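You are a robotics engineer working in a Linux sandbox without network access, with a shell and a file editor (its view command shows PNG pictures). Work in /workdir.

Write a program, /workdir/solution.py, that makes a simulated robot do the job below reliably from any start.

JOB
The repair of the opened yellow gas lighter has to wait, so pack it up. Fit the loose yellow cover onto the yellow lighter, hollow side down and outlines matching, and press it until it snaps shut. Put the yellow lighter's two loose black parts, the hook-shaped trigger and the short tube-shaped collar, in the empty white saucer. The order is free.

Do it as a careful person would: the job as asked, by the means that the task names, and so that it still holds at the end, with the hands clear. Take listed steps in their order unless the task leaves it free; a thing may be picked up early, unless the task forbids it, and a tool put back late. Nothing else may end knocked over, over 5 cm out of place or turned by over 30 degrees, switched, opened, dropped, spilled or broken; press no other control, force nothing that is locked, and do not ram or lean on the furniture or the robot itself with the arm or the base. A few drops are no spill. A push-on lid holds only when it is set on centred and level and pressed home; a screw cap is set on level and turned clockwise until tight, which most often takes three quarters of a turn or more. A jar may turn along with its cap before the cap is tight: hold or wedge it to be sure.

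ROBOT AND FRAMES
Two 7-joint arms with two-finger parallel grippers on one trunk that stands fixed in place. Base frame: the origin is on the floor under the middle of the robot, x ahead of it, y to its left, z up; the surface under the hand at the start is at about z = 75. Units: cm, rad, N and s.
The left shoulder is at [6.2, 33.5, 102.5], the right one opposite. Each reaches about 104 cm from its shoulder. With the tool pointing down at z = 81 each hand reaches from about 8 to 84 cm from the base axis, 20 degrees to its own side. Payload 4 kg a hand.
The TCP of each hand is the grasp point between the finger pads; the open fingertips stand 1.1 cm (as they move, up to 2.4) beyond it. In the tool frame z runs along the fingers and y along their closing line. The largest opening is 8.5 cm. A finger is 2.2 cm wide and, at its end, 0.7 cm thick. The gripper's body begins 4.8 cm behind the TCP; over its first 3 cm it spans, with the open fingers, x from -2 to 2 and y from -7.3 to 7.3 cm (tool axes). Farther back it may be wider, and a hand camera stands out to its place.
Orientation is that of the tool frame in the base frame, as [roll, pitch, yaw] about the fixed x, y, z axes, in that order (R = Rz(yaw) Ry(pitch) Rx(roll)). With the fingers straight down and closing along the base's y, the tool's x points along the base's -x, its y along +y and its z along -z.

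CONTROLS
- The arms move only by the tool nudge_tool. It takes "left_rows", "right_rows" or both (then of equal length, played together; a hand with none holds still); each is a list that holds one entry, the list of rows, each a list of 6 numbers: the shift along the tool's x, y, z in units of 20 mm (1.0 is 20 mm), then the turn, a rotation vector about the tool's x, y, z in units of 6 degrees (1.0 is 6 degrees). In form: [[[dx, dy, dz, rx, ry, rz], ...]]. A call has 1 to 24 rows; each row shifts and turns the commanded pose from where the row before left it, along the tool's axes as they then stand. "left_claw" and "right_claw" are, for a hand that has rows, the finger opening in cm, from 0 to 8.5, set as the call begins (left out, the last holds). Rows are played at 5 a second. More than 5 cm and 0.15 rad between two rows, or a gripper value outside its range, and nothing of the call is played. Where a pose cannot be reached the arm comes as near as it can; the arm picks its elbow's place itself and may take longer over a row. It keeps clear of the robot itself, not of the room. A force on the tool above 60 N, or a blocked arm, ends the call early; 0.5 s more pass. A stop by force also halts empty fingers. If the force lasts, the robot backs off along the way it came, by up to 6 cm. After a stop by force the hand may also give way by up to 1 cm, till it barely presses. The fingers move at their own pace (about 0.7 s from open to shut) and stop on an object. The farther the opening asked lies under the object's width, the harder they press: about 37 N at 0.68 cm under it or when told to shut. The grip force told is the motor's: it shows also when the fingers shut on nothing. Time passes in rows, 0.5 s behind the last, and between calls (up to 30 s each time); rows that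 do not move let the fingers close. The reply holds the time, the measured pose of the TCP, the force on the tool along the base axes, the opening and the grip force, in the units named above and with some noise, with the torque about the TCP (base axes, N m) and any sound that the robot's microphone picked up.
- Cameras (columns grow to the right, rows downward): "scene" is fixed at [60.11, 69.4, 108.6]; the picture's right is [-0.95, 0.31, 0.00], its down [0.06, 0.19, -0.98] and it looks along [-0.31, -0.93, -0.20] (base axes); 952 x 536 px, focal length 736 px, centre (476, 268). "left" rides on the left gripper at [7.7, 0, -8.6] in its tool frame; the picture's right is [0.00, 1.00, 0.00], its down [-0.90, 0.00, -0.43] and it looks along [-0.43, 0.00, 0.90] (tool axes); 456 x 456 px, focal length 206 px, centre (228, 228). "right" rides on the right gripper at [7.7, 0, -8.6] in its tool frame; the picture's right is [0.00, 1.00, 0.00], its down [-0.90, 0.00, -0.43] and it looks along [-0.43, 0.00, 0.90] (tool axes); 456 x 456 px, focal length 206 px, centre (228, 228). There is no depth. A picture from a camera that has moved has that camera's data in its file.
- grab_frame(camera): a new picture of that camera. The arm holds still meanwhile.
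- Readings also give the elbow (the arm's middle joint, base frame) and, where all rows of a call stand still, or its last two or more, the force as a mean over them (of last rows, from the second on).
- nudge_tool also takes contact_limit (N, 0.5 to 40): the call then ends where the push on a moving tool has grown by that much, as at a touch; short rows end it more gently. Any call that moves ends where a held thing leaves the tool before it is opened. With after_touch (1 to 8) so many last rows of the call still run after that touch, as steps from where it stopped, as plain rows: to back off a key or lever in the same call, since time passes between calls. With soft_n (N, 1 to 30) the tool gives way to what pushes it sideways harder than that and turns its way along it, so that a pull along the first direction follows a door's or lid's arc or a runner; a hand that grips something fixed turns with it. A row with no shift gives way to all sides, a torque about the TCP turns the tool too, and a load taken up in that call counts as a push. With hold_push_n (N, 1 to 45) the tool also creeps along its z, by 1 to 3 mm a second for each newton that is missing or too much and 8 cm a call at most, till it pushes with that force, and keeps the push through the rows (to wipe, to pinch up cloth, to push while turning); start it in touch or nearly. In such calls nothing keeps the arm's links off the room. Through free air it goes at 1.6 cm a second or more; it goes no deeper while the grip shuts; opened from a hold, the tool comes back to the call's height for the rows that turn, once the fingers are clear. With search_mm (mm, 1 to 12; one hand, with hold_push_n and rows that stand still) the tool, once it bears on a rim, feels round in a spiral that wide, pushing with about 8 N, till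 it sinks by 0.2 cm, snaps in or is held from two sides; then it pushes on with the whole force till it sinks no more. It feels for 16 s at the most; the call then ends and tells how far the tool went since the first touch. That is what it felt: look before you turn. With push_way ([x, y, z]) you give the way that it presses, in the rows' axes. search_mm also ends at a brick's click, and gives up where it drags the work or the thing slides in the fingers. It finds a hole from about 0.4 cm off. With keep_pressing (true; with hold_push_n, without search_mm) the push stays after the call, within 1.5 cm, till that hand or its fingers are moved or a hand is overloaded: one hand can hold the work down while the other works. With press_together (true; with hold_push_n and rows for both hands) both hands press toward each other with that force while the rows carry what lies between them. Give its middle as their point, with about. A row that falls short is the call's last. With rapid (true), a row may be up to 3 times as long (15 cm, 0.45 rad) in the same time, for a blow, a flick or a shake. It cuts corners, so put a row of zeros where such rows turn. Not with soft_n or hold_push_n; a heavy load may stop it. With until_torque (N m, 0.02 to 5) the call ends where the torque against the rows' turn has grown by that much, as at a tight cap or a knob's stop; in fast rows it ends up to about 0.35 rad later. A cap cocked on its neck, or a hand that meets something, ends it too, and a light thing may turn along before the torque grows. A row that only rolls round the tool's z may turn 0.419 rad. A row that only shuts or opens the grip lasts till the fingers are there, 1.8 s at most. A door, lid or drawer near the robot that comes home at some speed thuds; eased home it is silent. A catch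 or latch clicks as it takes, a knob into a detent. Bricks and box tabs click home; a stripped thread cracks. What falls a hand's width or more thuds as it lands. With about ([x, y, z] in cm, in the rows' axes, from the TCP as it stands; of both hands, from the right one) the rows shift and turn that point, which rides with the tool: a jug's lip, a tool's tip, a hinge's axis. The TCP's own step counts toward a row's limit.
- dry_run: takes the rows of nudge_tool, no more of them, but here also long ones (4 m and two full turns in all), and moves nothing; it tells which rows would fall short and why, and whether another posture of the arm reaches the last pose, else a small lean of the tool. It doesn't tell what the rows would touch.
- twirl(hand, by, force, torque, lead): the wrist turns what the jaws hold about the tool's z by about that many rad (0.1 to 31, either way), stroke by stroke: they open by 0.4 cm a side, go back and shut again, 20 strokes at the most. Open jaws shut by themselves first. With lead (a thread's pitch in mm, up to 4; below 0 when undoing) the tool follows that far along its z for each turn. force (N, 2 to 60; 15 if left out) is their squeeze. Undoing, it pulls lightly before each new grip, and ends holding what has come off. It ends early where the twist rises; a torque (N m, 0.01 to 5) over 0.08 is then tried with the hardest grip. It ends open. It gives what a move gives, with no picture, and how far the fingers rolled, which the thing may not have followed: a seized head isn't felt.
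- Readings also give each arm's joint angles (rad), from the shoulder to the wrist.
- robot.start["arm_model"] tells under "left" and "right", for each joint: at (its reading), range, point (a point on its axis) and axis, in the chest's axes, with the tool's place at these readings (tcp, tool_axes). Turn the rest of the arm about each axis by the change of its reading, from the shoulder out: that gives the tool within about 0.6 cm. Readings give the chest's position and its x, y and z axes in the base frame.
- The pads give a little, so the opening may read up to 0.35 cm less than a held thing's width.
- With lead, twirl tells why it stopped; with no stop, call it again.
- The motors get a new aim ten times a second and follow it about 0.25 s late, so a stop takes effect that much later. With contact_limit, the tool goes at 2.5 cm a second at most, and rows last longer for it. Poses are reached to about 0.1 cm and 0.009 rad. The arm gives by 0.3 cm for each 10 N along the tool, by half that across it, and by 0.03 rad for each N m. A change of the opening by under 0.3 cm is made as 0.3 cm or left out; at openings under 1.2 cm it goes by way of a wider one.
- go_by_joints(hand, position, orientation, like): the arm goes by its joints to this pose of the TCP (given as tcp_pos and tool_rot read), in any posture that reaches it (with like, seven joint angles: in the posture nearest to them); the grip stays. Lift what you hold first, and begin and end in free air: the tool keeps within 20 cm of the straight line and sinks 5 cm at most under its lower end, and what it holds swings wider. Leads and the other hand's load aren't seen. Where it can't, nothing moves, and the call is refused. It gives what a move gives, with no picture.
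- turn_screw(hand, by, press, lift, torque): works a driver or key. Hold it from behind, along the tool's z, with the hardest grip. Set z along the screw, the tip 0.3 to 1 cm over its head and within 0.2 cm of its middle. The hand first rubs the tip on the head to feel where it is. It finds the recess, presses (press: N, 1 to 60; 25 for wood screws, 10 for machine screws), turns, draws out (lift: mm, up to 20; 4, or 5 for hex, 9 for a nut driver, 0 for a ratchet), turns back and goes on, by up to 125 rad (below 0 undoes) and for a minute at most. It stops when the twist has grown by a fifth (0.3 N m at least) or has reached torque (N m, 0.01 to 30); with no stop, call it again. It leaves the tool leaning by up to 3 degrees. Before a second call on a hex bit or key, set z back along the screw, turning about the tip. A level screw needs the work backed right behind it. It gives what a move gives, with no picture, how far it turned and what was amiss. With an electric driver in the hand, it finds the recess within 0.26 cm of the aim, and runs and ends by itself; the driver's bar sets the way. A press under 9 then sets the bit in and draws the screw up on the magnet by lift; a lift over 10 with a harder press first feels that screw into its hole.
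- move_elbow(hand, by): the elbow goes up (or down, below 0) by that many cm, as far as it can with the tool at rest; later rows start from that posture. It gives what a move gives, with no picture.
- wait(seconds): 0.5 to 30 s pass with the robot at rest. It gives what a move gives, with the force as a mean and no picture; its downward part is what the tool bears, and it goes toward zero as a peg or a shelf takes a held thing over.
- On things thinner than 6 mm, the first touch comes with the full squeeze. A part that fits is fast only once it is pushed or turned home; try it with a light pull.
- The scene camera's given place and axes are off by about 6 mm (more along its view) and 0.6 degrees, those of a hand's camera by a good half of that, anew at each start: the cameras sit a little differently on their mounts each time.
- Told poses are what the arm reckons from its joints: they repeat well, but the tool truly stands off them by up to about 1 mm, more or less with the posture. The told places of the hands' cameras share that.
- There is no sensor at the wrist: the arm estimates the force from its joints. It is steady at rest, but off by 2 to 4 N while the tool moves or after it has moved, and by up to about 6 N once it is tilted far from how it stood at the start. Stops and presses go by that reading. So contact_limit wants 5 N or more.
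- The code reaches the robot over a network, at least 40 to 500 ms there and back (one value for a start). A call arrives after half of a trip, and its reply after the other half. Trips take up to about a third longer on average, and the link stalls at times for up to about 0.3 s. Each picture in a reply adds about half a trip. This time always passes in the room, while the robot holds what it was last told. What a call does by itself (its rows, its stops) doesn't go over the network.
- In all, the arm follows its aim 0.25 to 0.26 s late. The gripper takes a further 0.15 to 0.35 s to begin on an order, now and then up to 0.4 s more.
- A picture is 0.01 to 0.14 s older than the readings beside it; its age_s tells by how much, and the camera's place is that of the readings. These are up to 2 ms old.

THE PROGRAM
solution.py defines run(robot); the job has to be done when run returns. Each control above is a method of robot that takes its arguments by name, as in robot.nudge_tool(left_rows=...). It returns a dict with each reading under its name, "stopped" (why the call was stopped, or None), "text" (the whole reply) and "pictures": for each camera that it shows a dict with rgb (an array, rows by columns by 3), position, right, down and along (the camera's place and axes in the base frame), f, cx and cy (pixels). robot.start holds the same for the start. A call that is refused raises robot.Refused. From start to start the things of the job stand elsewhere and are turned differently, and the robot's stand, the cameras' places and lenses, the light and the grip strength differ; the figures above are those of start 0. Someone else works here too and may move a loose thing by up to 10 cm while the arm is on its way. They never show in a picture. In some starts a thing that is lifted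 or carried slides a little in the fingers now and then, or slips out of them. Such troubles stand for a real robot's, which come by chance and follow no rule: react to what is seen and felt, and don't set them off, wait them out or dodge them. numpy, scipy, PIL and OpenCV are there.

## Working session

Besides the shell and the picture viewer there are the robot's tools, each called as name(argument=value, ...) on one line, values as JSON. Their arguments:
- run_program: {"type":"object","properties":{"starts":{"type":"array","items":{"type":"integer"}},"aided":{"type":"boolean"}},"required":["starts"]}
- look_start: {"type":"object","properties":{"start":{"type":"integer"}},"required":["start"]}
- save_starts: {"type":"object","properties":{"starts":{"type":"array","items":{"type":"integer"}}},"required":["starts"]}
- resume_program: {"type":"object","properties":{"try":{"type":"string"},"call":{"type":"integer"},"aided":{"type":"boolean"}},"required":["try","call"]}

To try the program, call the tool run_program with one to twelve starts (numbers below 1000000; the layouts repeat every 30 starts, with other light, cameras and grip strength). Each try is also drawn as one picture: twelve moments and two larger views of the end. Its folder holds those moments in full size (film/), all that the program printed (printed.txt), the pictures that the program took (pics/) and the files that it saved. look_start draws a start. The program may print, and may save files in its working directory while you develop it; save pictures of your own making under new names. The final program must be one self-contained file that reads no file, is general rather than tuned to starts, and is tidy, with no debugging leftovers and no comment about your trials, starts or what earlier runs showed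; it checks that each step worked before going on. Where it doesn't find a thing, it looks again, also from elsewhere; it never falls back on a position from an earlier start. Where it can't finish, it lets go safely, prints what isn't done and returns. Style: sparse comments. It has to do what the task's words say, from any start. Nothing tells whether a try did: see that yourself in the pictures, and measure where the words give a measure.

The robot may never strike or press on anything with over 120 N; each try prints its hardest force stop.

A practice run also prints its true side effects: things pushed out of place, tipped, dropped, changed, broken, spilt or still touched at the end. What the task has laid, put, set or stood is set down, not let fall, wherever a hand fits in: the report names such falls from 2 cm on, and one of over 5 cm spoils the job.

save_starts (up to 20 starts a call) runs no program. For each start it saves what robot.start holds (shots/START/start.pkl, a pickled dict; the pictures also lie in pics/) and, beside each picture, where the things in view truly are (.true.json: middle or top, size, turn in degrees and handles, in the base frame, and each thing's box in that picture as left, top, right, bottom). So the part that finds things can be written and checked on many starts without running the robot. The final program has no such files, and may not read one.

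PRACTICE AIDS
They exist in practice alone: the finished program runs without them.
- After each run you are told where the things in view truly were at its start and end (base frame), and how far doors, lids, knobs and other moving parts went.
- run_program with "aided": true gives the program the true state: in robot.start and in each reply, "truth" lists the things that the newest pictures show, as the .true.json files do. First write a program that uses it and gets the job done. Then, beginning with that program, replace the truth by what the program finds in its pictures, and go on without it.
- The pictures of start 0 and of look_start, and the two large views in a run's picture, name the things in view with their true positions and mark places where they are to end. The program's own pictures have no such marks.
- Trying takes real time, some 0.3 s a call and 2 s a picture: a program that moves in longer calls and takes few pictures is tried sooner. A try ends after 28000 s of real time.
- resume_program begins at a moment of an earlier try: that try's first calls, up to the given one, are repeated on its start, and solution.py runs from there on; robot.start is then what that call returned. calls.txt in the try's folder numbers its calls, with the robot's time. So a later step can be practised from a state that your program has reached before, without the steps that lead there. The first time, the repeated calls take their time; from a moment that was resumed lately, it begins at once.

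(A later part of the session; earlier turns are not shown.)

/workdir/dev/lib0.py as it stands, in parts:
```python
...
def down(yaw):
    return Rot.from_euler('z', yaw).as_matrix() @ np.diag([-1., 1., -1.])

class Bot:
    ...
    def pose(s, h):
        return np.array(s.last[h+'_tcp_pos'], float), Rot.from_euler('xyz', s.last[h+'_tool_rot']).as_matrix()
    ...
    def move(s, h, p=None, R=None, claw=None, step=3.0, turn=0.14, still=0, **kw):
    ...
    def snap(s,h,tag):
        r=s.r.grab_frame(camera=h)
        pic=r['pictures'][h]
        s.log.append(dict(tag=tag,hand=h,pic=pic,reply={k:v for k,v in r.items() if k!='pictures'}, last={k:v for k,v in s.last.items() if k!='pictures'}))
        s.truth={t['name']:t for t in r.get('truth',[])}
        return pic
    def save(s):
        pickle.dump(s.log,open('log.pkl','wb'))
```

run_program(starts=[0,1,2,3,4,5], aided=true)

```text
start 0: the program ran to its end; ended at 91 s after 49 calls; force stops 0; side effects: none; picture: runs/006_start0/film.png
truly, at the start (base frame, cm): gas lighter middle [38.1, -4.5, 75.7], turned 0.0 degrees; lighter trigger middle [35.8, -18.5, 75.4], turned -128.0 degrees; parts saucer middle [38.7, -46.5, 76.0], turned -93.0 degrees; lighter collar middle [69.0, -16.6, 75.9], turned -174.0 degrees; ignition wire middle [35.5, -4.2, 76.1]; yellow lighter igniter button middle [32.7, -3.9, 75.9], slid to -0.0 (shut 0.0, open 0.4); gas hose middle [34.8, -4.5, 75.6]; lighter cover middle [37.5, 8.7, 75.5], turned -90.0 degrees; can cap middle [75.0, -58.0, 91.1], turned 110.0 degrees; nozzle insulator middle [58.7, -10.5, 75.4], turned -62.0 degrees; candle snuffer middle [53.6, -66.6, 76.6], turned -78.0 degrees; lace mat middle [65.0, -5.0, 75.0], its own corners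 [[52.6, 12.3, 75.0], [52.6, -22.3, 75.0], [77.4, -22.3, 75.0], [77.4, 12.3, 75.0]], 100% lying open; butane can middle [75.0, -58.0, 82.8], turned 110.0 degrees; tape roll middle [62.2, 19.5, 76.3], turned -70.0 degrees; small screwdriver middle [62.5, -15.7, 75.8], turned 51.0 degrees; sponge middle [63.0, -71.0, 76.6]
truly, at the end (base frame, cm): gas lighter middle [36.8, -5.8, 75.7], turned -6.0 degrees; lighter trigger middle [35.8, -18.5, 75.4], turned -128.0 degrees; parts saucer middle [38.7, -46.5, 76.0], turned -93.0 degrees; lighter collar middle [69.0, -16.6, 75.9], turned -174.0 degrees; lighter cover middle [31.8, -5.1, 76.7], turned -7.0 degrees; ignition wire middle [34.2, -5.2, 76.1]; gas hose middle [33.5, -5.5, 75.6]; nozzle insulator middle [58.7, -10.5, 75.4], turned -62.0 degrees; small screwdriver middle [62.5, -15.7, 75.8], turned 51.0 degrees; lace mat middle [65.0, -5.0, 75.0], its own corners [[52.6, 12.3, 75.0], [52.6, -22.3, 75.0], [77.4, -22.3, 75.0], [77.4, 12.3, 75.0]], 100% lying open; can cap middle [75.0, -58.0, 91.1], turned 110.0 degrees; candle snuffer middle [53.6, -66.6, 76.6], turned -78.0 degrees; butane can middle [75.0, -58.0, 82.8], turned 110.0 degrees; spare slide catch middle [76.0, -2.6, 75.3], turned 16.0 degrees
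truly, parts that move: yellow lighter igniter button slides from 0 (shut) to 4 (open) mm: -0 at the start, -0 to -0 on the way, -0 at the end; tweezer arm turns from 0 (shut) to 4 (open) degrees: -0 at the start, -0 to -0 on the way, -0 at the end
 F [-0.5, -2.5, 2.1] open 4.2 36.3 t 62.8 ["stopped in row 5 (left hand): the force on the tool changed by as much as was asked; the commanded pose now lies on the row's line, as far along as the tool got"]
move left [32.61 -5.1  78.03] err [ 0.03 -0.21 -0.09] [-0.014  0.    -0.002] F [-3.2, 4.8, 30.2] open 4.2 36.2 t 66.6 []
     gas lighter ([37.4, -5.7, 75.8], -5.0, 4, [74.8, 76.8])
     lighter cover ([32.3, -5.0, 76.8], -6.0, 4, [75.9, 77.7])
move left [32.4 -4.9 78.1] err [-0.21  0.2  -1.43] [ 0.022  0.008 -0.   ] F [0.6, -2.7, 0.6] open 4.2 36.2 t 68.9 []
move left [32.26 -5.09 78.08] err [ 0.03  0.16 -0.92] [0.009 0.001 0.003] F [0.6, 1.4, 12.0] open 4.2 36.0 t 70.1 []
OFFSET 0.06 0.0 0.0
move left [32.1  -5.18 78.09] err [-0.13  0.07  0.59] [ 0.013 -0.001  0.   ] F [-1.3, -0.9, 3.4] open 4.2 35.3 t 71.9 ["stopped in row 5 (left hand): the force on the tool changed by as much as was asked; the commanded pose now lies on the row's line, as far along as the tool got"]
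move left [32.22 -5.26 78.03] err [ 0.12 -0.08 -0.06] [-0.014  0.003 -0.002] F [-4.1, 5.4, 29.6] open 4.2 35.9 t 75.8 []
     gas lighter ([37.0, -5.9, 75.8], -6.0, 4, [74.8, 76.8])
     lighter cover ([31.9, -5.2, 76.8], -7.0, 4, [75.9, 77.7])
move left [32.1  -5.08 78.11] err [-0.12  0.18 -1.42] [ 0.024 -0.001  0.002] F [-0.1, -1.9, 2.4] open 4.2 35.7 t 78.1 []
move left [32.05 -5.13 78.09] err [ 0.27  0.22 -0.91] [ 0.018 -0.004  0.011] F [2.6, 2.4, 15.6] open 4.2 35.6 t 79.3 []
OFFSET 0 0 0.0
move left [32.03 -5.16 78.11] err [0.25 0.19 0.61] [ 0.013 -0.003  0.009] F [0.1, -1.8, 3.3] open 4.2 35.8 t 81.1 ["stopped in row 5 (left hand): the force on the tool changed by as much as was asked; the commanded pose now lies on the row's line, as far along as the tool got"]
move left [32.13 -5.3  78.  ] err [ 0.1  -0.14 -0.11] [-0.022 -0.001 -0.004] F [-2.5, 4.5, 29.9] open 4.2 35.7 t 84.9 []
     gas lighter ([36.9, -6.0, 75.8], -6.0, 4, [74.8, 76.8])
     lighter cover ([31.9, -5.3, 76.8], -8.0, 4, [75.9, 77.7])
move left [32.08 -5.23 78.09] err [-0.05  0.07 -1.41] [ 0.022 -0.001  0.002] F [-0.3, -1.8, 2.1] open 4.2 35.8 t 87.2 []
move left [32.05 -5.14 78.03] err [-0.08  0.16 -1.47] [ 0.022 -0.001  0.002] F [0.9, 0.0, -0.8] open 5.61 0.0 t 89.4 []
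move left [31.55 -5.32 80.52] err [-0.13  0.13 -1.48] [ 0.021 -0.002  0.003] F [-0.7, 0.1, -0.6] open 5.61 0.2 t 90.8 []
     gas lighter ([36.8, -5.8, 75.7], -6.0, 0, [75.0, 76.5])
     lighter cover ([31.8, -5.1, 76.7], -7.0, 2, [75.9, 77.4])

start 1: the program ran to its end; ended at 84 s after 49 calls; force stops 0; side effects: none; picture: runs/006_start1/film.png
truly, at the start (base frame, cm): gas lighter middle [43.1, 0.5, 75.7], turned 0.0 degrees; lighter trigger middle [36.4, -16.8, 75.4], turned 41.0 degrees; parts saucer middle [39.4, -34.7, 76.0], turned 80.0 degrees; lighter collar middle [74.0, -11.6, 75.9], turned -174.0 degrees; yellow lighter gas lever middle [36.6, 0.1, 76.1], slid to -0.0 (shut 0.0, open 0.4); yellow lighter igniter button middle [37.7, 1.1, 75.9], slid to -0.0 (shut 0.0, open 0.4); ignition wire middle [40.5, 0.8, 76.1]; yellow lighter flame lever middle [35.7, -1.2, 75.9], turned to 0.0 degrees (shut -14.0, open 14.0); gas hose middle [39.8, 0.5, 75.6]; lighter cover middle [42.5, 13.7, 75.5], turned -90.0 degrees; small screwdriver middle [67.5, -10.7, 75.8], turned 51.0 degrees; nozzle insulator middle [63.7, -5.5, 75.4], turned -62.0 degrees; can cap middle [80.0, -53.0, 91.1], turned 110.0 degrees; lace mat middle [70.0, 0.0, 75.0], its own corners [[57.6, 17.3, 75.0], [57.6, -17.4, 75.0], [82.4, -17.4, 75.0], [82.4, 17.3, 75.0]], 100% lying open
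truly, at the end (base frame, cm): gas lighter middle [45.6, -1.9, 75.7], turned -15.0 degrees; lighter trigger middle [36.4, -16.8, 75.4], turned 41.0 degrees; parts saucer middle [39.4, -34.7, 76.0], turned 80.0 degrees; lighter collar middle [74.0, -11.6, 75.9], turned -174.0 degrees; lighter cover middle [39.4, -0.2, 76.3], turned -15.0 degrees; yellow lighter igniter button middle [40.5, 0.1, 75.9], slid to -0.0 (shut 0.0, open 0.4); gas hose middle [42.3, -1.0, 75.6]; ignition wire middle [43.1, -0.9, 76.0]; nozzle insulator middle [63.7, -5.5, 75.4], turned -62.0 degrees; small screwdriver middle [67.5, -10.7, 75.8], turned 51.0 degrees; lace mat middle [70.0, 0.0, 75.0], its own corners [[57.6, 17.3, 75.0], [57.6, -17.4, 75.0], [82.4, -17.4, 75.0], [82.4, 17.3, 75.0]], 100% lying open; candle snuffer middle [58.6, -61.7, 76.6], turned -78.0 degrees; can cap middle [80.0, -53.0, 91.1], turned 110.0 degrees; spare slide catch middle [81.0, 2.4, 75.3], turned 16.0 degrees; butane can middle [80.0, -53.0, 82.8], turned 110.0 degrees; sponge middle [68.0, -66.0, 76.6]
truly, parts that move: yellow lighter gas lever slides from 0 (shut) to 4 (open) mm: -0 at the start, -0 to -0 on the way, -0 at the end; yellow lighter igniter button slides from 0 (shut) to 4 (open) mm: -0 at the start, -0 to -0 on the way, -0 at the end; yellow lighter flame lever turns from -14 (shut) to 14 (open) degrees: 0 at the start, 0 to 7 on the way, 7 at the end; tweezer arm turns from 0 (shut) to 4 (open) degrees: -0 at the start, -0 to -0 on the way, -0 at the end
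.2 34.9 t 58.2 ["stopped in row 5 (left hand): the force on the tool changed by as much as was asked; the commanded pose now lies on the row's line, as far along as the tool got"]
move left [3.904e+01 1.000e-02 7.823e+01] err [ 0.14 -0.05 -0.02] [-0.    -0.003 -0.004] F [-6.8, 5.9, 29.7] open 4.2 35.0 t 61.8 []
     gas lighter ([44.7, -1.3, 75.7], -12.0, 1, [74.9, 76.6])
     lighter cover ([38.5, 0.0, 76.4], -12.0, 1, [75.8, 76.9])
move left [38.98  0.12 78.28] err [-0.06  0.11 -1.45] [-0.005  0.007  0.   ] F [-1.9, 0.6, -0.3] open 4.2 34.8 t 63.7 []
move left [39.38 -0.1  78.24] err [-0.13  0.1  -0.76] [-0.001  0.005  0.001] F [-5.7, 3.3, 14.9] open 4.2 34.8 t 64.7 []
OFFSET -0.06 0.0 0.0
move left [39.43 -0.09 78.25] err [-0.08  0.11  0.75] [-0.002  0.01   0.   ] F [-1.5, 1.4, 0.8] open 4.2 34.7 t 66.2 ["stopped in row 4 (left hand): the force on the tool changed by as much as was asked; the commanded pose now lies on the row's line, as far along as the tool got"]
move left [39.48 -0.21 78.22] err [ 0.05 -0.12 -0.03] [ 0.001 -0.014  0.001] F [-6.2, 5.5, 29.5] open 4.2 34.6 t 69.9 []
     gas lighter ([45.1, -1.7, 75.7], -13.0, 1, [74.9, 76.6])
     lighter cover ([39.0, -0.2, 76.3], -14.0, 1, [75.8, 76.9])
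move left [39.4  -0.13 78.27] err [-0.08  0.08 -1.45] [-0.001  0.014 -0.005] F [-0.8, -0.1, 0.2] open 4.2 35.0 t 71.8 []
move left [39.85 -0.42 78.25] err [-0.13  0.1  -0.75] [0.003 0.012 0.002] F [-5.6, 3.9, 15.6] open 4.2 34.9 t 72.8 []
OFFSET 0 0 0.0
move left [39.85 -0.4  78.27] err [-0.13  0.12  0.77] [ 0.002  0.016 -0.   ] F [-1.8, 1.0, 0.5] open 4.2 34.4 t 74.5 ["stopped in row 5 (left hand): the force on the tool changed by as much as was asked; the commanded pose now lies on the row's line, as far along as the tool got"]
move left [39.94 -0.51 78.23] err [ 0.09 -0.11 -0.04] [-0.002 -0.011 -0.002] F [-7.7, 5.3, 30.7] open 4.2 34.5 t 78.2 []
     gas lighter ([45.6, -2.1, 75.7], -15.0, 1, [74.8, 76.6])
     lighter cover ([39.4, -0.5, 76.4], -15.0, 1, [75.8, 76.9])
move left [39.97 -0.48 78.26] err [ 0.03  0.03 -1.47] [-0.001  0.004 -0.001] F [-0.6, -0.3, 0.8] open 4.2 34.2 t 80.0 []
move left [39.86 -0.38 78.16] err [-0.08  0.13 -1.57] [ 0.001  0.011 -0.001] F [-0.6, 0.6, -1.2] open 5.6 0.1 t 82.1 []
move left [40.5  -0.57 80.43] err [-0.03  0.17 -1.57] [ 0.001  0.011 -0.001] F [-1.0, 1.0, -1.0] open 5.6 0.0 t 83.3 []
     gas lighter ([45.6, -1.9, 75.7], -15.0, 0, [75.0, 76.5])
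     lighter cover ([39.4, -0.2, 76.3], -15.0, 0, [75.9, 76.8])

start 2: the program ran to its end; ended at 23 s after 13 calls; force stops 0; side effects: none; picture: runs/006_start2/film.png
truly, at the start (base frame, cm): gas lighter middle [38.1, 5.5, 75.7], turned 0.0 degrees; lighter trigger middle [24.5, -11.2, 75.4], turned -25.0 degrees; parts saucer middle [39.4, -30.6, 76.0], turned -164.0 degrees; lighter collar middle [69.0, -6.6, 75.9], turned -174.0 degrees; lighter cover middle [37.5, 18.7, 75.5], turned -90.0 degrees; tape roll middle [62.2, 29.5, 76.3], turned -70.0 degrees; lace mat middle [65.0, 5.0, 75.0], its own corners [[52.6, 22.3, 75.0], [52.6, -12.4, 75.0], [77.4, -12.4, 75.0], [77.4, 22.3, 75.0]], 100% lying open; nozzle insulator middle [58.7, -0.5, 75.4], turned -62.0 degrees; ignition wire middle [35.5, 5.8, 76.1]; gas hose middle [34.8, 5.5, 75.6]; yellow lighter igniter button middle [32.7, 6.1, 75.9], slid to -0.0 (shut 0.0, open 0.4); yellow lighter gas lever middle [31.6, 5.1, 76.1], slid to -0.0 (shut 0.0, open 0.4); yellow lighter flame lever middle [30.7, 3.8, 75.9], turned to 0.0 degrees (shut -14.0, open 14.0); small screwdriver middle [62.5, -5.7, 75.8], turned 51.0 degrees; case screw middle [71.6, 0.4, 75.2], turned -117.0 degrees; spare slide catch middle [76.0, 7.4, 75.3], turned 16.0 degrees
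truly, at the end (base frame, cm): gas lighter middle [38.2, 5.6, 75.7], turned -2.0 degrees; lighter trigger middle [24.5, -11.2, 75.4], turned -25.0 degrees; parts saucer middle [39.4, -30.6, 76.0], turned -164.0 degrees; lighter collar middle [69.0, -6.6, 75.9], turned -174.0 degrees; lighter cover middle [32.5, 5.8, 76.4], turned -2.0 degrees; yellow lighter igniter button middle [32.8, 6.5, 75.9], slid to -0.0 (shut 0.0, open 0.4); ignition wire middle [35.6, 6.0, 76.1]; gas hose middle [34.8, 5.7, 75.6]; nozzle insulator middle [58.7, -0.5, 75.4], turned -62.0 degrees; small screwdriver middle [62.5, -5.7, 75.8], turned 51.0 degrees; lace mat middle [65.0, 5.0, 75.0], its own corners [[52.6, 22.3, 75.0], [52.6, -12.4, 75.0], [77.4, -12.4, 75.0], [77.4, 22.3, 75.0]], 100% lying open; can cap middle [75.0, -48.0, 91.1], turned 110.0 degrees; candle snuffer middle [53.6, -56.7, 76.6], turned -78.0 degrees; tape roll middle [62.2, 29.5, 76.3], turned -70.0 degrees; butane can middle [75.0, -48.0, 82.8], turned 110.0 degrees; case screw middle [71.6, 0.4, 75.2], turned -117.0 degrees
truly, parts that move: yellow lighter igniter button slides from 0 (shut) to 4 (open) mm: -0 at the start, -0 to -0 on the way, -0 at the end; yellow lighter gas lever slides from 0 (shut) to 4 (open) mm: -0 at the start, -0 to -0 on the way, -0 at the end; yellow lighter flame lever turns from -14 (shut) to 14 (open) degrees: 0 at the start, 0 to 0 on the way, 0 at the end; tweezer arm turns from 0 (shut) to 4 (open) degrees: -0 at the start, -0 to -0 on the way, -0 at the end
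MODE [0 1 0]
move right [ 44.97 -40.03 104.98] err [-0.03 -0.03 -0.02] [ 0.002 -0.002  0.   ] F [0.2, -0.1, -2.8] open 8.53 0.1 t 1.6 []
move left [37.53 18.33 81.96] err [ 0.03  0.03 -0.04] [ 0.002 -0.004  0.002] F [0.5, 1.2, 0.4] open 5.64 0.0 t 4.5 []
move left [37.46 18.28 77.36] err [-0.04 -0.02  0.01] [ 0.002 -0.004 -0.002] F [1.6, 2.9, 0.6] open 5.64 0.0 t 6.1 []
move left [37.46 18.28 77.38] err [-0.04 -0.02  0.03] [ 0.002 -0.004 -0.002] F [1.9, 2.5, 0.1] open 4.22 35.5 t 8.2 []
move left [37.44 18.28 80.96] err [-0.06 -0.02 -0.04] [ 0.002 -0.004 -0.   ] F [-1.1, 2.0, 0.7] open 4.22 35.7 t 9.6 []
move left [32.8   5.44 80.96] err [-0.05 -0.06 -0.04] [-0.004 -0.     0.002] F [1.3, 1.7, 1.8] open 4.22 35.4 t 12.7 []
move left [32.84  6.11 78.96] err [-0.01  0.01 -0.04] [-0.002  0.     0.   ] F [1.2, 2.0, 0.5] open 4.22 35.4 t 14.2 []
OFFSET 0.0 0.6 0.0
move left [32.84  6.09 78.79] err [-0.01 -0.01  1.29] [-0.004  0.     0.   ] F [-0.9, 1.5, -0.3] open 4.22 35.2 t 15.8 ["stopped in row 5 (left hand): the force on the tool changed by as much as was asked; the commanded pose now lies on the row's line, as far along as the tool got"]
move left [32.97  5.86 78.15] err [ 0.13 -0.23 -0.64] [ 0.005 -0.014  0.   ] F [-2.8, 4.0, 30.2] open 4.22 35.6 t 19.4 ['heard: snap']
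     gas lighter ([38.1, 5.6, 75.7], -2.0, 3, [74.5, 76.9])
     lighter cover ([32.5, 5.8, 76.4], -2.0, 4, [75.7, 77.2])
move left [32.99  5.85 78.1 ] err [ 0.02 -0.01 -0.05] [0. 0. 0.] F [0.6, 1.0, 0.5] open 5.61 0.0 t 21.9 []
move left [32.71  5.72 80.89] err [-0.14  0.22 -1.11] [-0.007  0.011 -0.   ] F [0.9, 0.3, 0.8] open 5.61 0.0 t 23.3 []
     gas lighter ([38.2, 5.6, 75.7], -2.0, 0, [75.0, 76.5])
     lighter cover ([32.5, 5.8, 76.4], -2.0, 0, [75.9, 76.8])

start 3: the program ran to its end; ended at 84 s after 49 calls; force stops 0; side effects: none; picture: runs/006_start3/film.png
truly, at the start (base frame, cm): gas lighter middle [43.1, 15.5, 75.7], turned 0.0 degrees; lighter trigger middle [34.4, 21.7, 75.4], turned 14.0 degrees; parts saucer middle [36.4, -1.2, 76.0], turned 59.0 degrees; lighter collar middle [74.0, 3.4, 75.9], turned -174.0 degrees; lighter cover middle [42.5, 28.7, 75.5], turned -90.0 degrees; tape roll middle [67.2, 39.5, 76.3], turned -70.0 degrees; tweezers middle [60.5, 52.6, 75.4], turned -8.0 degrees; tweezer arm middle [60.0, 53.1, 75.4], turned to -0.0 degrees (shut 0.0, open 4.0); tape strip middle [71.6, 45.4, 75.3], turned -82.0 degrees; ignition wire middle [40.5, 15.8, 76.1]; tape strip middle [71.4, 47.2, 75.3], turned -82.0 degrees; tape strip middle [71.1, 49.0, 75.3], turned -82.0 degrees; gas hose middle [39.8, 15.5, 75.6]; yellow lighter igniter button middle [37.7, 16.1, 75.9], slid to -0.0 (shut 0.0, open 0.4); pliers middle [59.8, 61.2, 75.8], turned -22.0 degrees; tape tile middle [73.5, 47.5, 75.1], turned -82.0 degrees
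truly, at the end (base frame, cm): gas lighter middle [42.4, 21.8, 75.7], turned 2.0 degrees; lighter trigger middle [33.5, 24.8, 75.4], turned 41.0 degrees; parts saucer middle [36.4, -1.2, 76.0], turned 59.0 degrees; lighter collar middle [74.0, 3.4, 75.9], turned -174.0 degrees; lighter cover middle [36.7, 20.1, 76.3], turned 3.0 degrees; yellow lighter igniter button middle [36.9, 22.2, 75.9], slid to -0.0 (shut 0.0, open 0.4); ignition wire middle [39.7, 22.0, 76.1]; gas hose middle [39.0, 21.6, 75.6]; nozzle insulator middle [63.7, 9.5, 75.4], turned -62.0 degrees; candle snuffer middle [58.6, -46.7, 76.6], turned -78.0 degrees; lace mat middle [70.0, 15.0, 75.0], its own corners [[57.6, 32.3, 75.0], [57.6, -2.4, 75.0], [82.4, -2.4, 75.0], [82.4, 32.3, 75.0]], 100% lying open; small screwdriver middle [67.5, 4.3, 75.8], turned 51.0 degrees; tape roll middle [67.2, 39.5, 76.3], turned -70.0 degrees; spray bottle trigger middle [74.7, -60.1, 97.5], turned to -0.0 degrees (shut 0.0, open 20.0); can cap middle [80.0, -38.0, 91.1], turned 110.0 degrees; sponge middle [68.0, -51.0, 76.6]
truly, parts that move: tweezer arm turns from 0 (shut) to 4 (open) degrees: -0 at the start, -0 to -0 on the way, -0 at the end; yellow lighter igniter button slides from 0 (shut) to 4 (open) mm: -0 at the start, -0 to -0 on the way, -0 at the end; yellow lighter gas lever slides from 0 (shut) to 4 (open) mm: -0 at the start, -0 to -0 on the way, -0 at the end; yellow lighter flame lever turns from -14 (shut) to 14 (open) degrees: 0 at the start, 0 to 0 on the way, 0 at the end; spray bottle trigger turns from 0 (shut) to 20 (open) degrees: -0 at the start, -0 to -0 on the way, -0 at the end
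2, 1.4, 0.8] open 4.12 24.9 t 58.3 ["stopped in row 4 (left hand): the force on the tool changed by as much as was asked; the commanded pose now lies on the row's line, as far along as the tool got"]
move left [37.46 18.09 77.62] err [ 0.   -0.08 -0.1 ] [ 0.019 -0.004 -0.002] F [-5.2, 3.5, 29.5] open 4.12 25.3 t 62.0 []
     gas lighter ([42.6, 19.4, 75.7], 3.0, 0, [75.0, 76.5])
     lighter cover ([37.1, 18.0, 76.6], 1.0, 18, [75.3, 77.8])
move left [37.46 18.13 77.82] err [ 0.    0.04 -1.3 ] [-0.021  0.007 -0.   ] F [1.8, 0.6, -1.3] open 4.12 25.3 t 63.8 []
move left [37.35 19.11 77.76] err [-0.01  0.04 -1.24] [-0.019  0.004  0.006] F [-0.4, 0.6, -2.3] open 4.12 25.1 t 64.9 []
OFFSET 0.0 -0.06 0.0
move left [37.38 19.09 77.72] err [0.02 0.02 0.22] [-0.019  0.004  0.006] F [0.7, 0.6, -1.3] open 4.12 25.0 t 66.4 ["stopped in row 5 (left hand): the force on the tool changed by as much as was asked; the commanded pose now lies on the row's line, as far along as the tool got"]
move left [37.39 19.06 77.63] err [ 0.01 -0.03 -0.09] [0.019 0.001 0.001] F [-4.1, 2.7, 29.5] open 4.12 25.4 t 70.1 []
     gas lighter ([42.5, 20.4, 75.7], 4.0, 0, [75.0, 76.5])
     lighter cover ([37.0, 18.9, 76.6], 1.0, 18, [75.3, 77.8])
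move left [37.3  19.16 77.84] err [-0.09  0.1  -1.29] [-0.021  0.001  0.   ] F [-0.5, 1.0, -1.5] open 4.12 24.5 t 72.0 []
move left [37.25 20.18 77.75] err [-0.01  0.15 -1.25] [-0.021  0.004 -0.004] F [0.2, 1.8, -0.3] open 4.12 24.9 t 73.2 []
OFFSET 0 0 0.0
move left [37.23 20.16 77.74] err [-0.03  0.13  0.24] [-0.021  0.006 -0.004] F [0.2, 2.4, -1.3] open 4.12 25.1 t 74.6 ["stopped in row 4 (left hand): the force on the tool changed by as much as was asked; the commanded pose now lies on the row's line, as far along as the tool got"]
move left [37.24 20.06 77.64] err [ 0.01 -0.1  -0.1 ] [ 0.016 -0.007  0.002] F [-3.5, 3.7, 29.1] open 4.09 25.2 t 78.2 []
     gas lighter ([42.4, 21.4, 75.7], 4.0, 0, [75.0, 76.5])
     lighter cover ([36.9, 20.0, 76.6], 2.0, 20, [75.4, 77.9])
move left [37.25 20.09 77.89] err [ 0.01  0.03 -1.25] [-0.013  0.    -0.   ] F [2.2, 0.7, 0.3] open 4.09 24.1 t 80.1 []
move left [37.26 20.09 77.9 ] err [ 0.02  0.03 -1.24] [-0.013  0.    -0.   ] F [2.2, 0.6, 0.5] open 5.64 0.1 t 82.3 []
move left [37.18 21.15 80.78] err [ 0.02  0.12 -1.22] [-0.013  0.    -0.   ] F [2.0, -0.2, -0.6] open 5.64 0.0 t 83.8 []
     gas lighter ([42.4, 21.8, 75.7], 2.0, 0, [75.0, 76.5])
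     lighter cover ([36.7, 20.1, 76.3], 3.0, 22, [74.7, 77.9])

start 4: the program ran to its end; ended at 89 s after 49 calls; force stops 0; side effects: none; picture: runs/006_start4/film.png
truly, at the start (base frame, cm): gas lighter middle [38.1, 0.5, 75.7], turned 0.0 degrees; lighter trigger middle [28.1, -27.2, 75.4], turned 154.0 degrees; parts saucer middle [31.4, -46.0, 76.0], turned 32.0 degrees; lighter collar middle [69.0, -11.6, 75.9], turned -174.0 degrees; ignition wire middle [35.5, 0.8, 76.1]; gas hose middle [34.8, 0.5, 75.6]; yellow lighter gas lever middle [31.6, 0.1, 76.1], slid to -0.0 (shut 0.0, open 0.4); yellow lighter flame lever middle [30.7, -1.2, 75.9], turned to 0.0 degrees (shut -14.0, open 14.0); lighter cover middle [37.5, 13.7, 75.5], turned -90.0 degrees; nozzle insulator middle [58.7, -5.5, 75.4], turned -62.0 degrees; small screwdriver middle [62.5, -10.7, 75.8], turned 51.0 degrees; can cap middle [75.0, -53.0, 91.1], turned 110.0 degrees; lace mat middle [65.0, 0.0, 75.0], its own corners [[52.6, 17.3, 75.0], [52.6, -17.4, 75.0], [77.4, -17.4, 75.0], [77.4, 17.3, 75.0]], 100% lying open; spare screw middle [61.5, 16.4, 75.2], turned -133.0 degrees; candle snuffer middle [53.6, -61.7, 76.6], turned -78.0 degrees
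truly, at the end (base frame, cm): gas lighter middle [38.0, 0.2, 75.7], turned 0.0 degrees; lighter trigger middle [28.1, -27.2, 75.4], turned 154.0 degrees; parts saucer middle [31.4, -46.0, 76.0], turned 32.0 degrees; lighter collar middle [69.0, -11.6, 75.9], turned -174.0 degrees; yellow lighter gas lever middle [31.5, -0.1, 76.1], slid to -0.0 (shut 0.0, open 0.4); yellow lighter igniter button middle [32.6, 0.9, 75.9], slid to -0.0 (shut 0.0, open 0.4); ignition wire middle [35.4, 0.5, 76.1]; gas hose middle [34.7, 0.2, 75.6]; yellow lighter flame lever middle [30.6, -1.4, 75.9], turned to 0.0 degrees (shut -14.0, open 14.0); lighter cover middle [34.4, 5.1, 75.5], turned -9.0 degrees; nozzle insulator middle [58.7, -5.5, 75.4], turned -62.0 degrees; small screwdriver middle [62.5, -10.7, 75.8], turned 51.0 degrees; lace mat middle [65.0, 0.0, 75.0], its own corners [[52.6, 17.3, 75.0], [52.6, -17.4, 75.0], [77.4, -17.4, 75.0], [77.4, 17.3, 75.0]], 100% lying open; spare screw middle [61.5, 16.4, 75.2], turned -133.0 degrees; can cap middle [75.0, -53.0, 91.1], turned 110.0 degrees; candle snuffer middle [53.6, -61.7, 76.6], turned -78.0 degrees
truly, parts that move: yellow lighter gas lever slides from 0 (shut) to 4 (open) mm: -0 at the start, -0 to -0 on the way, -0 at the end; yellow lighter flame lever turns from -14 (shut) to 14 (open) degrees: 0 at the start, 0 to 0 on the way, 0 at the end; tweezer arm turns from 0 (shut) to 4 (open) degrees: -0 at the start, -0 to -0 on the way, -0 at the end; yellow lighter igniter button slides from 0 (shut) to 4 (open) mm: -0 at the start, -0 to -0 on the way, -0 at the end
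0.    -0.007] F [-1.2, 0.3, 4.2] open 0.0 30.5 t 60.9 ["stopped in row 4 (left hand): the force on the tool changed by as much as was asked; the commanded pose now lies on the row's line, as far along as the tool got"]
move left [32.81  0.38 78.68] err [ 0.02  0.   -0.06] [-0.003  0.002  0.002] F [-5.4, 5.1, 29.7] open 0.0 28.6 t 64.7 []
     gas lighter ([38.1, 0.3, 75.7], 0.0, 0, [75.0, 76.5])
     lighter cover ([34.4, 5.1, 75.5], -9.0, 0, [75.0, 75.9])
move left [32.71  0.39 78.93] err [-0.1   0.01 -1.25] [ 0.008 -0.007  0.002] F [-0.7, 0.1, 1.1] open 0.0 30.2 t 66.8 []
move left [32.86  0.3  78.7 ] err [ 0.01  0.   -0.3 ] [ 0.007 -0.002  0.002] F [-4.0, 4.2, 21.4] open 0.0 28.8 t 68.1 []
OFFSET 0.0 0.0 0.6875493541569879
move left [32.86  0.29 78.75] err [ 0.01 -0.01  1.25] [ 0.009 -0.005  0.002] F [-0.5, 0.4, 4.0] open 0.0 30.5 t 69.7 ["stopped in row 4 (left hand): the force on the tool changed by as much as was asked; the commanded pose now lies on the row's line, as far along as the tool got"]
move left [32.87  0.3  78.69] err [ 0.01  0.01 -0.06] [-0.003  0.002  0.002] F [-3.1, 5.9, 31.7] open 0.0 29.0 t 73.4 []
     gas lighter ([38.1, 0.2, 75.7], 0.0, 0, [75.0, 76.5])
     lighter cover ([34.4, 5.1, 75.5], -9.0, 0, [75.0, 75.9])
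move left [32.78  0.28 78.94] err [-0.09 -0.02 -1.25] [0. 0. 0.] F [-0.6, -0.9, 0.0] open 0.0 30.5 t 75.5 []
move left [32.81  0.23 78.68] err [-0.04  0.03 -0.32] [ 0.002  0.004 -0.002] F [-4.6, 4.3, 23.6] open 0.0 28.9 t 76.8 []
OFFSET 0 0 0.0
move left [32.79  0.22 78.73] err [-0.06  0.02  1.23] [ 0.002 -0.    -0.003] F [0.1, -1.2, 2.6] open 0.0 30.2 t 78.5 ["stopped in row 5 (left hand): the force on the tool changed by as much as was asked; the commanded pose now lies on the row's line, as far along as the tool got"]
move left [32.81  0.22 78.67] err [ 0.02  0.   -0.06] [-0.003  0.004  0.001] F [-3.9, 4.1, 30.1] open 0.0 29.1 t 82.3 []
     gas lighter ([38.1, 0.2, 75.7], -1.0, 0, [75.0, 76.5])
     lighter cover ([34.4, 5.1, 75.5], -9.0, 0, [75.0, 75.9])
move left [32.72  0.17 78.89] err [-0.09 -0.05 -1.28] [ 0.001 -0.    -0.   ] F [1.2, -0.4, 0.1] open 0.0 30.2 t 84.4 []
move left [32.74  0.16 78.91] err [-0.07 -0.06 -1.26] [0. 0. 0.] F [1.2, -0.5, 0.2] open 5.63 0.1 t 86.9 []
move left [32.79  0.23 80.75] err [-0.06 -0.06 -1.25] [-0.    -0.002 -0.   ] F [-0.9, -0.2, 0.6] open 5.63 0.1 t 88.0 []
     gas lighter ([38.0, 0.2, 75.7], 0.0, 0, [75.0, 76.5])
     lighter cover ([34.4, 5.1, 75.5], -9.0, 0, [75.0, 75.9])

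start 5: the program ran to its end; ended at 81 s after 49 calls; force stops 0; side effects: none; picture: runs/006_start5/film.png
truly, at the start (base frame, cm): gas lighter middle [43.1, 5.5, 75.7], turned 0.0 degrees; lighter trigger middle [39.4, -7.7, 75.4], turned 110.0 degrees; parts saucer middle [40.0, -40.4, 76.0], turned 164.0 degrees; lighter collar middle [74.0, -6.6, 75.9], turned -174.0 degrees; lighter cover middle [42.5, 18.7, 75.5], turned -90.0 degrees; ignition wire middle [40.5, 5.8, 76.1]; gas hose middle [39.8, 5.5, 75.6]; yellow lighter igniter button middle [37.7, 6.1, 75.9], slid to -0.0 (shut 0.0, open 0.4); yellow lighter gas lever middle [36.6, 5.1, 76.1], slid to -0.0 (shut 0.0, open 0.4); yellow lighter flame lever middle [35.7, 3.8, 75.9], turned to 0.0 degrees (shut -14.0, open 14.0); tape roll middle [67.2, 29.5, 76.3], turned -70.0 degrees; lace mat middle [70.0, 5.0, 75.0], its own corners [[57.6, 22.3, 75.0], [57.6, -12.4, 75.0], [82.4, -12.4, 75.0], [82.4, 22.3, 75.0]], 100% lying open; small screwdriver middle [67.5, -5.7, 75.8], turned 51.0 degrees; tweezers middle [60.5, 42.6, 75.4], turned -8.0 degrees; tweezer arm middle [60.0, 43.1, 75.4], turned to -0.0 degrees (shut 0.0, open 4.0); spare slide catch middle [81.0, 7.4, 75.3], turned 16.0 degrees
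truly, at the end (base frame, cm): gas lighter middle [43.3, 6.5, 75.7], turned 6.0 degrees; lighter trigger middle [39.4, -7.7, 75.4], turned 110.0 degrees; parts saucer middle [40.0, -40.4, 76.0], turned 164.0 degrees; lighter collar middle [74.0, -6.6, 75.9], turned -174.0 degrees; lighter cover middle [37.7, 6.1, 76.8], turned 2.0 degrees; yellow lighter igniter button middle [37.8, 6.7, 75.9], slid to -0.0 (shut 0.0, open 0.4); ignition wire middle [40.6, 6.6, 76.1]; gas hose middle [39.9, 6.2, 75.6]; small screwdriver middle [67.5, -5.7, 75.8], turned 51.0 degrees; lace mat middle [70.0, 5.0, 75.0], its own corners [[57.6, 22.3, 75.0], [57.6, -12.4, 75.0], [82.4, -12.4, 75.0], [82.4, 22.3, 75.0]], 100% lying open; candle snuffer middle [58.6, -56.7, 76.6], turned -78.0 degrees; tape roll middle [67.2, 29.5, 76.3], turned -70.0 degrees; can cap middle [80.0, -48.0, 91.1], turned 110.0 degrees; sponge middle [68.0, -61.0, 76.6]; butane can middle [80.0, -48.0, 82.8], turned 110.0 degrees; tweezers middle [60.5, 42.6, 75.4], turned -8.0 degrees
truly, parts that move: yellow lighter igniter button slides from 0 (shut) to 4 (open) mm: -0 at the start, -0 to -0 on the way, -0 at the end; yellow lighter gas lever slides from 0 (shut) to 4 (open) mm: -0 at the start, -0 to -0 on the way, -0 at the end; yellow lighter flame lever turns from -14 (shut) to 14 (open) degrees: 0 at the start, 0 to 0 on the way, 0 at the end; tweezer arm turns from 0 (shut) to 4 (open) degrees: -0 at the start, -0 to -0 on the way, -0 at the end
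-1.1, 1.5, 2.2] open 4.21 35.9 t 55.8 ["stopped in row 4 (left hand): the force on the tool changed by as much as was asked; the commanded pose now lies on the row's line, as far along as the tool got"]
move left [38.16  5.74 78.05] err [ 0.02 -0.06 -0.03] [-0.002 -0.005  0.002] F [-5.5, 3.9, 29.4] open 4.21 36.1 t 59.5 []
     gas lighter ([43.3, 6.0, 75.7], 2.0, 1, [74.9, 76.6])
     lighter cover ([38.0, 5.8, 76.9], -3.0, 5, [76.2, 77.5])
move left [38.06  5.88 78.17] err [-0.1   0.14 -1.38] [-0.002  0.01   0.001] F [-0.7, 2.0, -0.3] open 4.21 35.6 t 61.3 []
move left [38.11  5.83 78.08] err [ 0.06  0.01 -0.92] [-0.005  0.005 -0.002] F [1.3, 2.2, 7.0] open 4.21 36.1 t 62.3 []
OFFSET 0.0 0.0 -0.6875493541569879
move left [38.07  5.88 78.12] err [0.02 0.06 0.62] [-0.004  0.002  0.   ] F [0.9, 3.4, 1.8] open 4.21 35.7 t 63.8 ["stopped in row 4 (left hand): the force on the tool changed by as much as was asked; the commanded pose now lies on the row's line, as far along as the tool got"]
move left [38.04  5.78 78.07] err [-0.03 -0.1  -0.05] [ 0.005 -0.004  0.001] F [-4.3, 5.8, 31.0] open 4.21 35.7 t 67.4 []
     gas lighter ([43.3, 6.2, 75.7], 4.0, 0, [74.9, 76.5])
     lighter cover ([37.8, 5.8, 76.8], -1.0, 5, [76.2, 77.5])
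move left [37.92  5.95 78.19] err [-0.12  0.17 -1.38] [-0.     0.011  0.   ] F [0.7, 2.2, -1.0] open 4.21 35.7 t 69.2 []
move left [38.04  5.87 78.09] err [-0.02  0.04 -0.91] [-0.001  0.007 -0.002] F [-0.5, 1.4, 10.2] open 4.21 36.1 t 70.2 []
OFFSET 0 0 0.0
move left [38.07  5.93 78.1 ] err [0.01 0.1  0.6 ] [0.    0.005 0.   ] F [0.5, 1.7, 0.5] open 4.21 35.2 t 71.8 ["stopped in row 5 (left hand): the force on the tool changed by as much as was asked; the commanded pose now lies on the row's line, as far along as the tool got"]
move left [38.11  5.9  78.06] err [ 0.04 -0.03 -0.04] [-0.004 -0.003  0.003] F [-3.1, 4.5, 30.2] open 4.21 35.5 t 75.4 []
     gas lighter ([43.4, 6.5, 75.7], 6.0, 1, [74.8, 76.6])
     lighter cover ([37.9, 5.9, 76.9], 2.0, 5, [76.2, 77.5])
move left [37.98  6.01 78.16] err [-0.13  0.11 -1.4 ] [ 0.001  0.012 -0.   ] F [0.6, 2.2, 0.6] open 4.21 35.6 t 77.2 []
move left [37.97  6.01 78.16] err [-0.14  0.11 -1.4 ] [ 0.001  0.012 -0.   ] F [0.6, 2.1, 0.3] open 5.59 0.0 t 79.2 []
move left [38.1   5.98 80.7 ] err [-0.08  0.03 -1.3 ] [ 0.001  0.012 -0.   ] F [1.3, 1.2, -0.6] open 5.59 0.1 t 80.4 []
     gas lighter ([43.3, 6.5, 75.7], 6.0, 0, [75.0, 76.5])
     lighter cover ([37.7, 6.1, 76.8], 2.0, 3, [76.2, 77.4])
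```

```bash
cd /workdir; for s in 0 1 3 4 5; do echo == $s; sed -n '8,16p' runs/006_start$s/printed.txt | cut -c1-150; done
```

```text
== 0
move left [33.42 -4.54 78.97] err [-0.03 -0.04 -0.03] [-0.002  0.003  0.002] F [0.1, -0.4, 1.2] open 4.2 36.4 t 15.3 []
OFFSET 0.6 0.0 0.0
move left [33.45 -4.55 78.67] err [ 0.   -0.05  1.17] [-0.002  0.003  0.002] F [-0.8, -0.4, 2.5] open 4.2 36.6 t 17.5 ["stopped in row 7 (left hand): 
move left [33.6  -4.74 77.99] err [ 0.15 -0.19 -0.68] [-0.003 -0.006  0.003] F [-3.3, 3.7, 30.2] open 4.2 35.7 t 21.4 []
     gas lighter ([38.3, -4.8, 75.7], -1.0, 1, [74.9, 76.6])
     lighter cover ([33.3, -4.7, 76.8], -1.0, 4, [76.0, 77.6])
move left [33.53 -4.6  78.07] err [-0.07  0.14 -1.42] [ 0.003  0.    -0.001] F [-0.7, -1.0, 1.7] open 4.2 36.3 t 23.6 []
move left [33.49 -4.59 78.05] err [-0.01  0.13 -0.95] [-0.006 -0.004  0.002] F [1.7, 0.2, 10.7] open 4.2 36.1 t 24.9 []
OFFSET 0.45 0.0 0.0
== 1
move left [37.29  0.51 79.02] err [0.04 0.01 0.02] [ 0.001 -0.    -0.004] F [-1.6, 0.3, -1.0] open 4.2 34.3 t 14.7 []
OFFSET -0.6 0.0 0.0
move left [37.27  0.53 78.28] err [0.02 0.03 0.78] [-0.002  0.    -0.004] F [-0.9, 0.9, -0.6] open 4.2 34.1 t 17.7 ["stopped in row 12 (left hand): th
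move left [37.32  0.46 78.23] err [ 0.05 -0.07 -0.05] [ 0.005 -0.009  0.007] F [-7.8, 6.4, 29.1] open 4.2 34.6 t 21.3 []
     gas lighter ([43.2, 0.3, 75.7], -3.0, 0, [74.9, 76.5])
     lighter cover ([36.8, 0.4, 76.4], -1.0, 1, [75.9, 76.8])
move left [37.29  0.46 78.26] err [-0.03  0.   -1.47] [-0.003  0.007  0.002] F [-0.5, 1.1, -0.7] open 4.2 34.4 t 23.2 []
move left [37.33  0.52 78.25] err [-0.18 -0.08 -0.75] [-0.003  0.007 -0.001] F [-5.8, 2.9, 13.9] open 4.2 35.1 t 24.2 []
OFFSET -0.45 0.0 0.0
== 3
move left [37.87 14.88 78.95] err [ 0.02 -0.02 -0.05] [ 0.002  0.002 -0.006] F [-0.1, 0.1, 0.4] open 4.19 28.2 t 16.8 []
OFFSET 0.0 -0.6 0.0
move left [37.88 14.89 78.75] err [ 0.03 -0.01  1.25] [0.002 0.002 0.005] F [-0.1, 0.7, 0.7] open 4.19 28.6 t 18.3 ["stopped in row 4 (left hand): the
move left [37.98 14.84 77.95] err [ 0.1  -0.05 -0.8 ] [ 0.018 -0.009  0.   ] F [-4.0, 1.3, 29.3] open 4.16 27.0 t 21.9 []
     gas lighter ([43.2, 15.5, 75.7], 0.0, 0, [75.0, 76.5])
     lighter cover ([37.6, 14.7, 76.8], -1.0, 16, [75.7, 77.9])
move left [37.89 14.96 78.12] err [-0.09  0.12 -1.33] [-0.02   0.003 -0.   ] F [0.5, -1.0, 0.5] open 4.16 26.9 t 23.8 []
move left [37.9  15.05 78.07] err [-0.05  0.   -0.93] [-0.014  0.    -0.005] F [1.7, -1.4, 7.7] open 4.16 26.0 t 24.6 []
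OFFSET 0.0 -0.45 0.0
== 4
move left [32.88  0.55 78.97] err [ 0.03  0.05 -0.03] [0.002 0.    0.001] F [-0.3, -0.1, 0.5] open 0.0 30.2 t 14.9 []
OFFSET 0.0 0.0 6.875493541569878
move left [32.83  0.49 78.76] err [-0.02 -0.01  1.26] [ 0.002  0.    -0.001] F [0.4, -0.7, 1.2] open 0.0 29.8 t 17.2 ["stopped in row 8 (left hand): t
move left [32.87  0.48 78.67] err [ 0.04 -0.01 -0.09] [-0.007  0.002  0.   ] F [-4.1, 3.2, 29.7] open 0.0 29.0 t 21.0 []
     gas lighter ([38.1, 0.4, 75.7], 0.0, 0, [75.0, 76.5])
     lighter cover ([34.4, 4.9, 75.9], -13.0, 13, [74.8, 77.0])
move left [32.87  0.59 78.86] err [ 0.    0.11 -1.31] [-0.     0.     0.001] F [-0.6, -0.9, -0.9] open 0.0 30.1 t 23.1 []
move left [32.89  0.52 78.71] err [ 0.04  0.12 -0.29] [ 0.002 -0.005  0.004] F [-2.5, 3.4, 23.7] open 0.0 29.2 t 24.4 []
OFFSET 0.0 0.0 5.156620156177409
== 5
move left [37.8   5.55 78.87] err [-0.05  0.05 -0.13] [ 0.001  0.002 -0.002] F [-0.3, 1.3, 1.4] open 4.21 35.5 t 14.3 []
OFFSET 0.0 0.0 -6.875493541569878
move left [37.83  5.52 78.78] err [-0.02  0.02  1.28] [ 0.001  0.002 -0.002] F [-1.3, 2.0, 1.1] open 4.21 35.8 t 16.0 ["stopped in row 6 (left hand): 
move left [37.95  5.4  78.07] err [ 0.12 -0.12 -0.71] [-0.006 -0.011  0.002] F [-4.5, 6.4, 31.1] open 4.21 35.3 t 19.7 []
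     gas lighter ([43.3, 5.3, 75.7], -1.0, 0, [74.9, 76.5])
     lighter cover ([37.7, 5.4, 76.8], -9.0, 5, [76.1, 77.5])
move left [37.8   5.52 78.17] err [-0.15  0.12 -1.4 ] [0.006 0.008 0.001] F [1.0, 1.4, 0.8] open 4.21 35.7 t 21.5 []
move left [37.97  5.44 78.1 ] err [-0.08  0.05 -0.9 ] [-0.001  0.    -0.005] F [-2.5, 2.3, 10.6] open 4.21 35.9 t 22.5 []
OFFSET 0.0 0.0 -5.156620156177409
```

```bash
cd /workdir; sed -n 1,7p runs/006_start4/printed.txt | cut -c1-330; cp dev/lib0.py solution.py; cat >> solution.py <<'E'

def at(c,yaw,x,y,z):
    return np.array([c[0]+x*np.cos(yaw)-y*np.sin(yaw),c[1]+x*np.sin(yaw)+y*np.cos(yaw),z])
MODES={35.8:(1,0,0),36.4:(-1,0,0),24.5:(0,0,1),34.4:(0,-1,0),39.4:(0,0,-1)}
def run(robot):
    b=Bot(robot); h='left'; b.report=lambda *a:None
    T={t['name']:t for t in robot.start['truth']}
    mode=np.array(MODES[T['lighter trigger']['centre'][0]])
    c=np.array(T['lighter cover']['centre']); l=np.array(T['gas lighter']['centre'])
    cy=np.radians(T['lighter cover']['yaw']); ly=np.radians(T['gas lighter']['yaw'])
    l=at(l,ly,-5.65,0,0)
    gx,gy=0.4,0.0
    b.move('right',[45,-40,105])
    b.move(h,at(c,cy,gx,gy,82),down(cy+np.pi),claw=5.6)
    b.move(h,at(c,cy,gx,gy,77.35),step=1)
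    b.move(h,claw=0,still=5); z0=b.pose(h)[0][2]
    b.move(h,at(c,cy,gx,gy,79.6),step=1)
    b.move(h,at(l,ly,gx,gy,79.6),down(ly+np.pi))
    for off in (0.4,0.3,0.22,0.15,0.08,0):
        dx,dy,da=mode*off; da=da/5
        b.move(h,at(l,ly,gx+dx,gy+dy,79.2),down(ly+np.pi+da),step=0.5)
        b.move(h,at(l,ly,gx+dx,gy+dy,77.5),step=0.1,contact_limit=6); z1=b.pose(h)[0][2]
        b.snap(h,'t'); tl,tc=b.truth['gas lighter'],b.truth['lighter cover']
        a=np.radians(tl['yaw']); rel=Rot.from_euler('z',-a).apply(np.array(tc['centre'])-tl['centre'])+[5.65,0,0]
        r=b.move(h,b.cmd[h][0]-[0,0,2.4],step=0.12,contact_limit=32); z2=b.pose(h)[0][2]
        b.snap(h,'p'); tl2,tc2=b.truth['gas lighter'],b.truth['lighter cover']
        print(f'off {dx:.2f} {dy:.2f} {np.degrees(da):.1f} true',np.round(rel[:2],2),tc['yaw']-tl['yaw'],f'touch {z1-z0:.2f} press {z2-z0:.2f}',r.get('heard'),'tilt',tc2['tilt'],r['left_contact_force'],r['left_opening'])
        if r.get('heard'): break
        b.move(h,[*b.cmd[h][0][:2],79.6],step=0.5)
        b.snap(h,'u')
        t=b.truth['gas lighter']; ly=np.radians(t['yaw']); l=at(t['centre'],ly,-5.65,0,0)
    b.move(h,claw=5.6,still=4)
    b.move(h,[*b.cmd[h][0][:2],82],step=1)
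    b.save()
E
```

```text
MODE [0 0 1]
move right [ 45.01 -40.02 105.02] err [ 0.01 -0.02  0.02] [ 0.003 -0.    -0.   ] F [0.7, -0.6, -0.7] open 8.51 0.1 t 1.3 []
move left [37.53 13.37 81.98] err [ 0.03  0.07 -0.02] [-0.     0.     0.004] F [-0.8, 0.0, 0.1] open 5.63 0.0 t 4.4 []
move left [37.51 13.29 77.34] err [ 0.01 -0.01 -0.01] [ 0.002 -0.001  0.002] F [0.8, -0.6, 1.5] open 5.63 0.2 t 6.1 []
move left [37.51 13.3  77.39] err [0.01 0.   0.04] [ 0.    -0.001  0.002] F [0.3, 0.0, 1.0] open 4.19 38.6 t 8.7 []
move left [37.51 13.35 81.04] err [0.01 0.05 0.04] [-0.    -0.001 -0.   ] F [-0.7, -1.0, -0.7] open 4.19 38.9 t 10.2 []
move left [32.81  0.52 81.01] err [-0.04  0.02  0.01] [-0.002 -0.002 -0.   ] F [0.5, -0.9, -0.3] open 3.07 0.0 t 13.2 ['stopped in row 12 (left hand): the held thing left the tool; the commanded pose is now the measured one']
```

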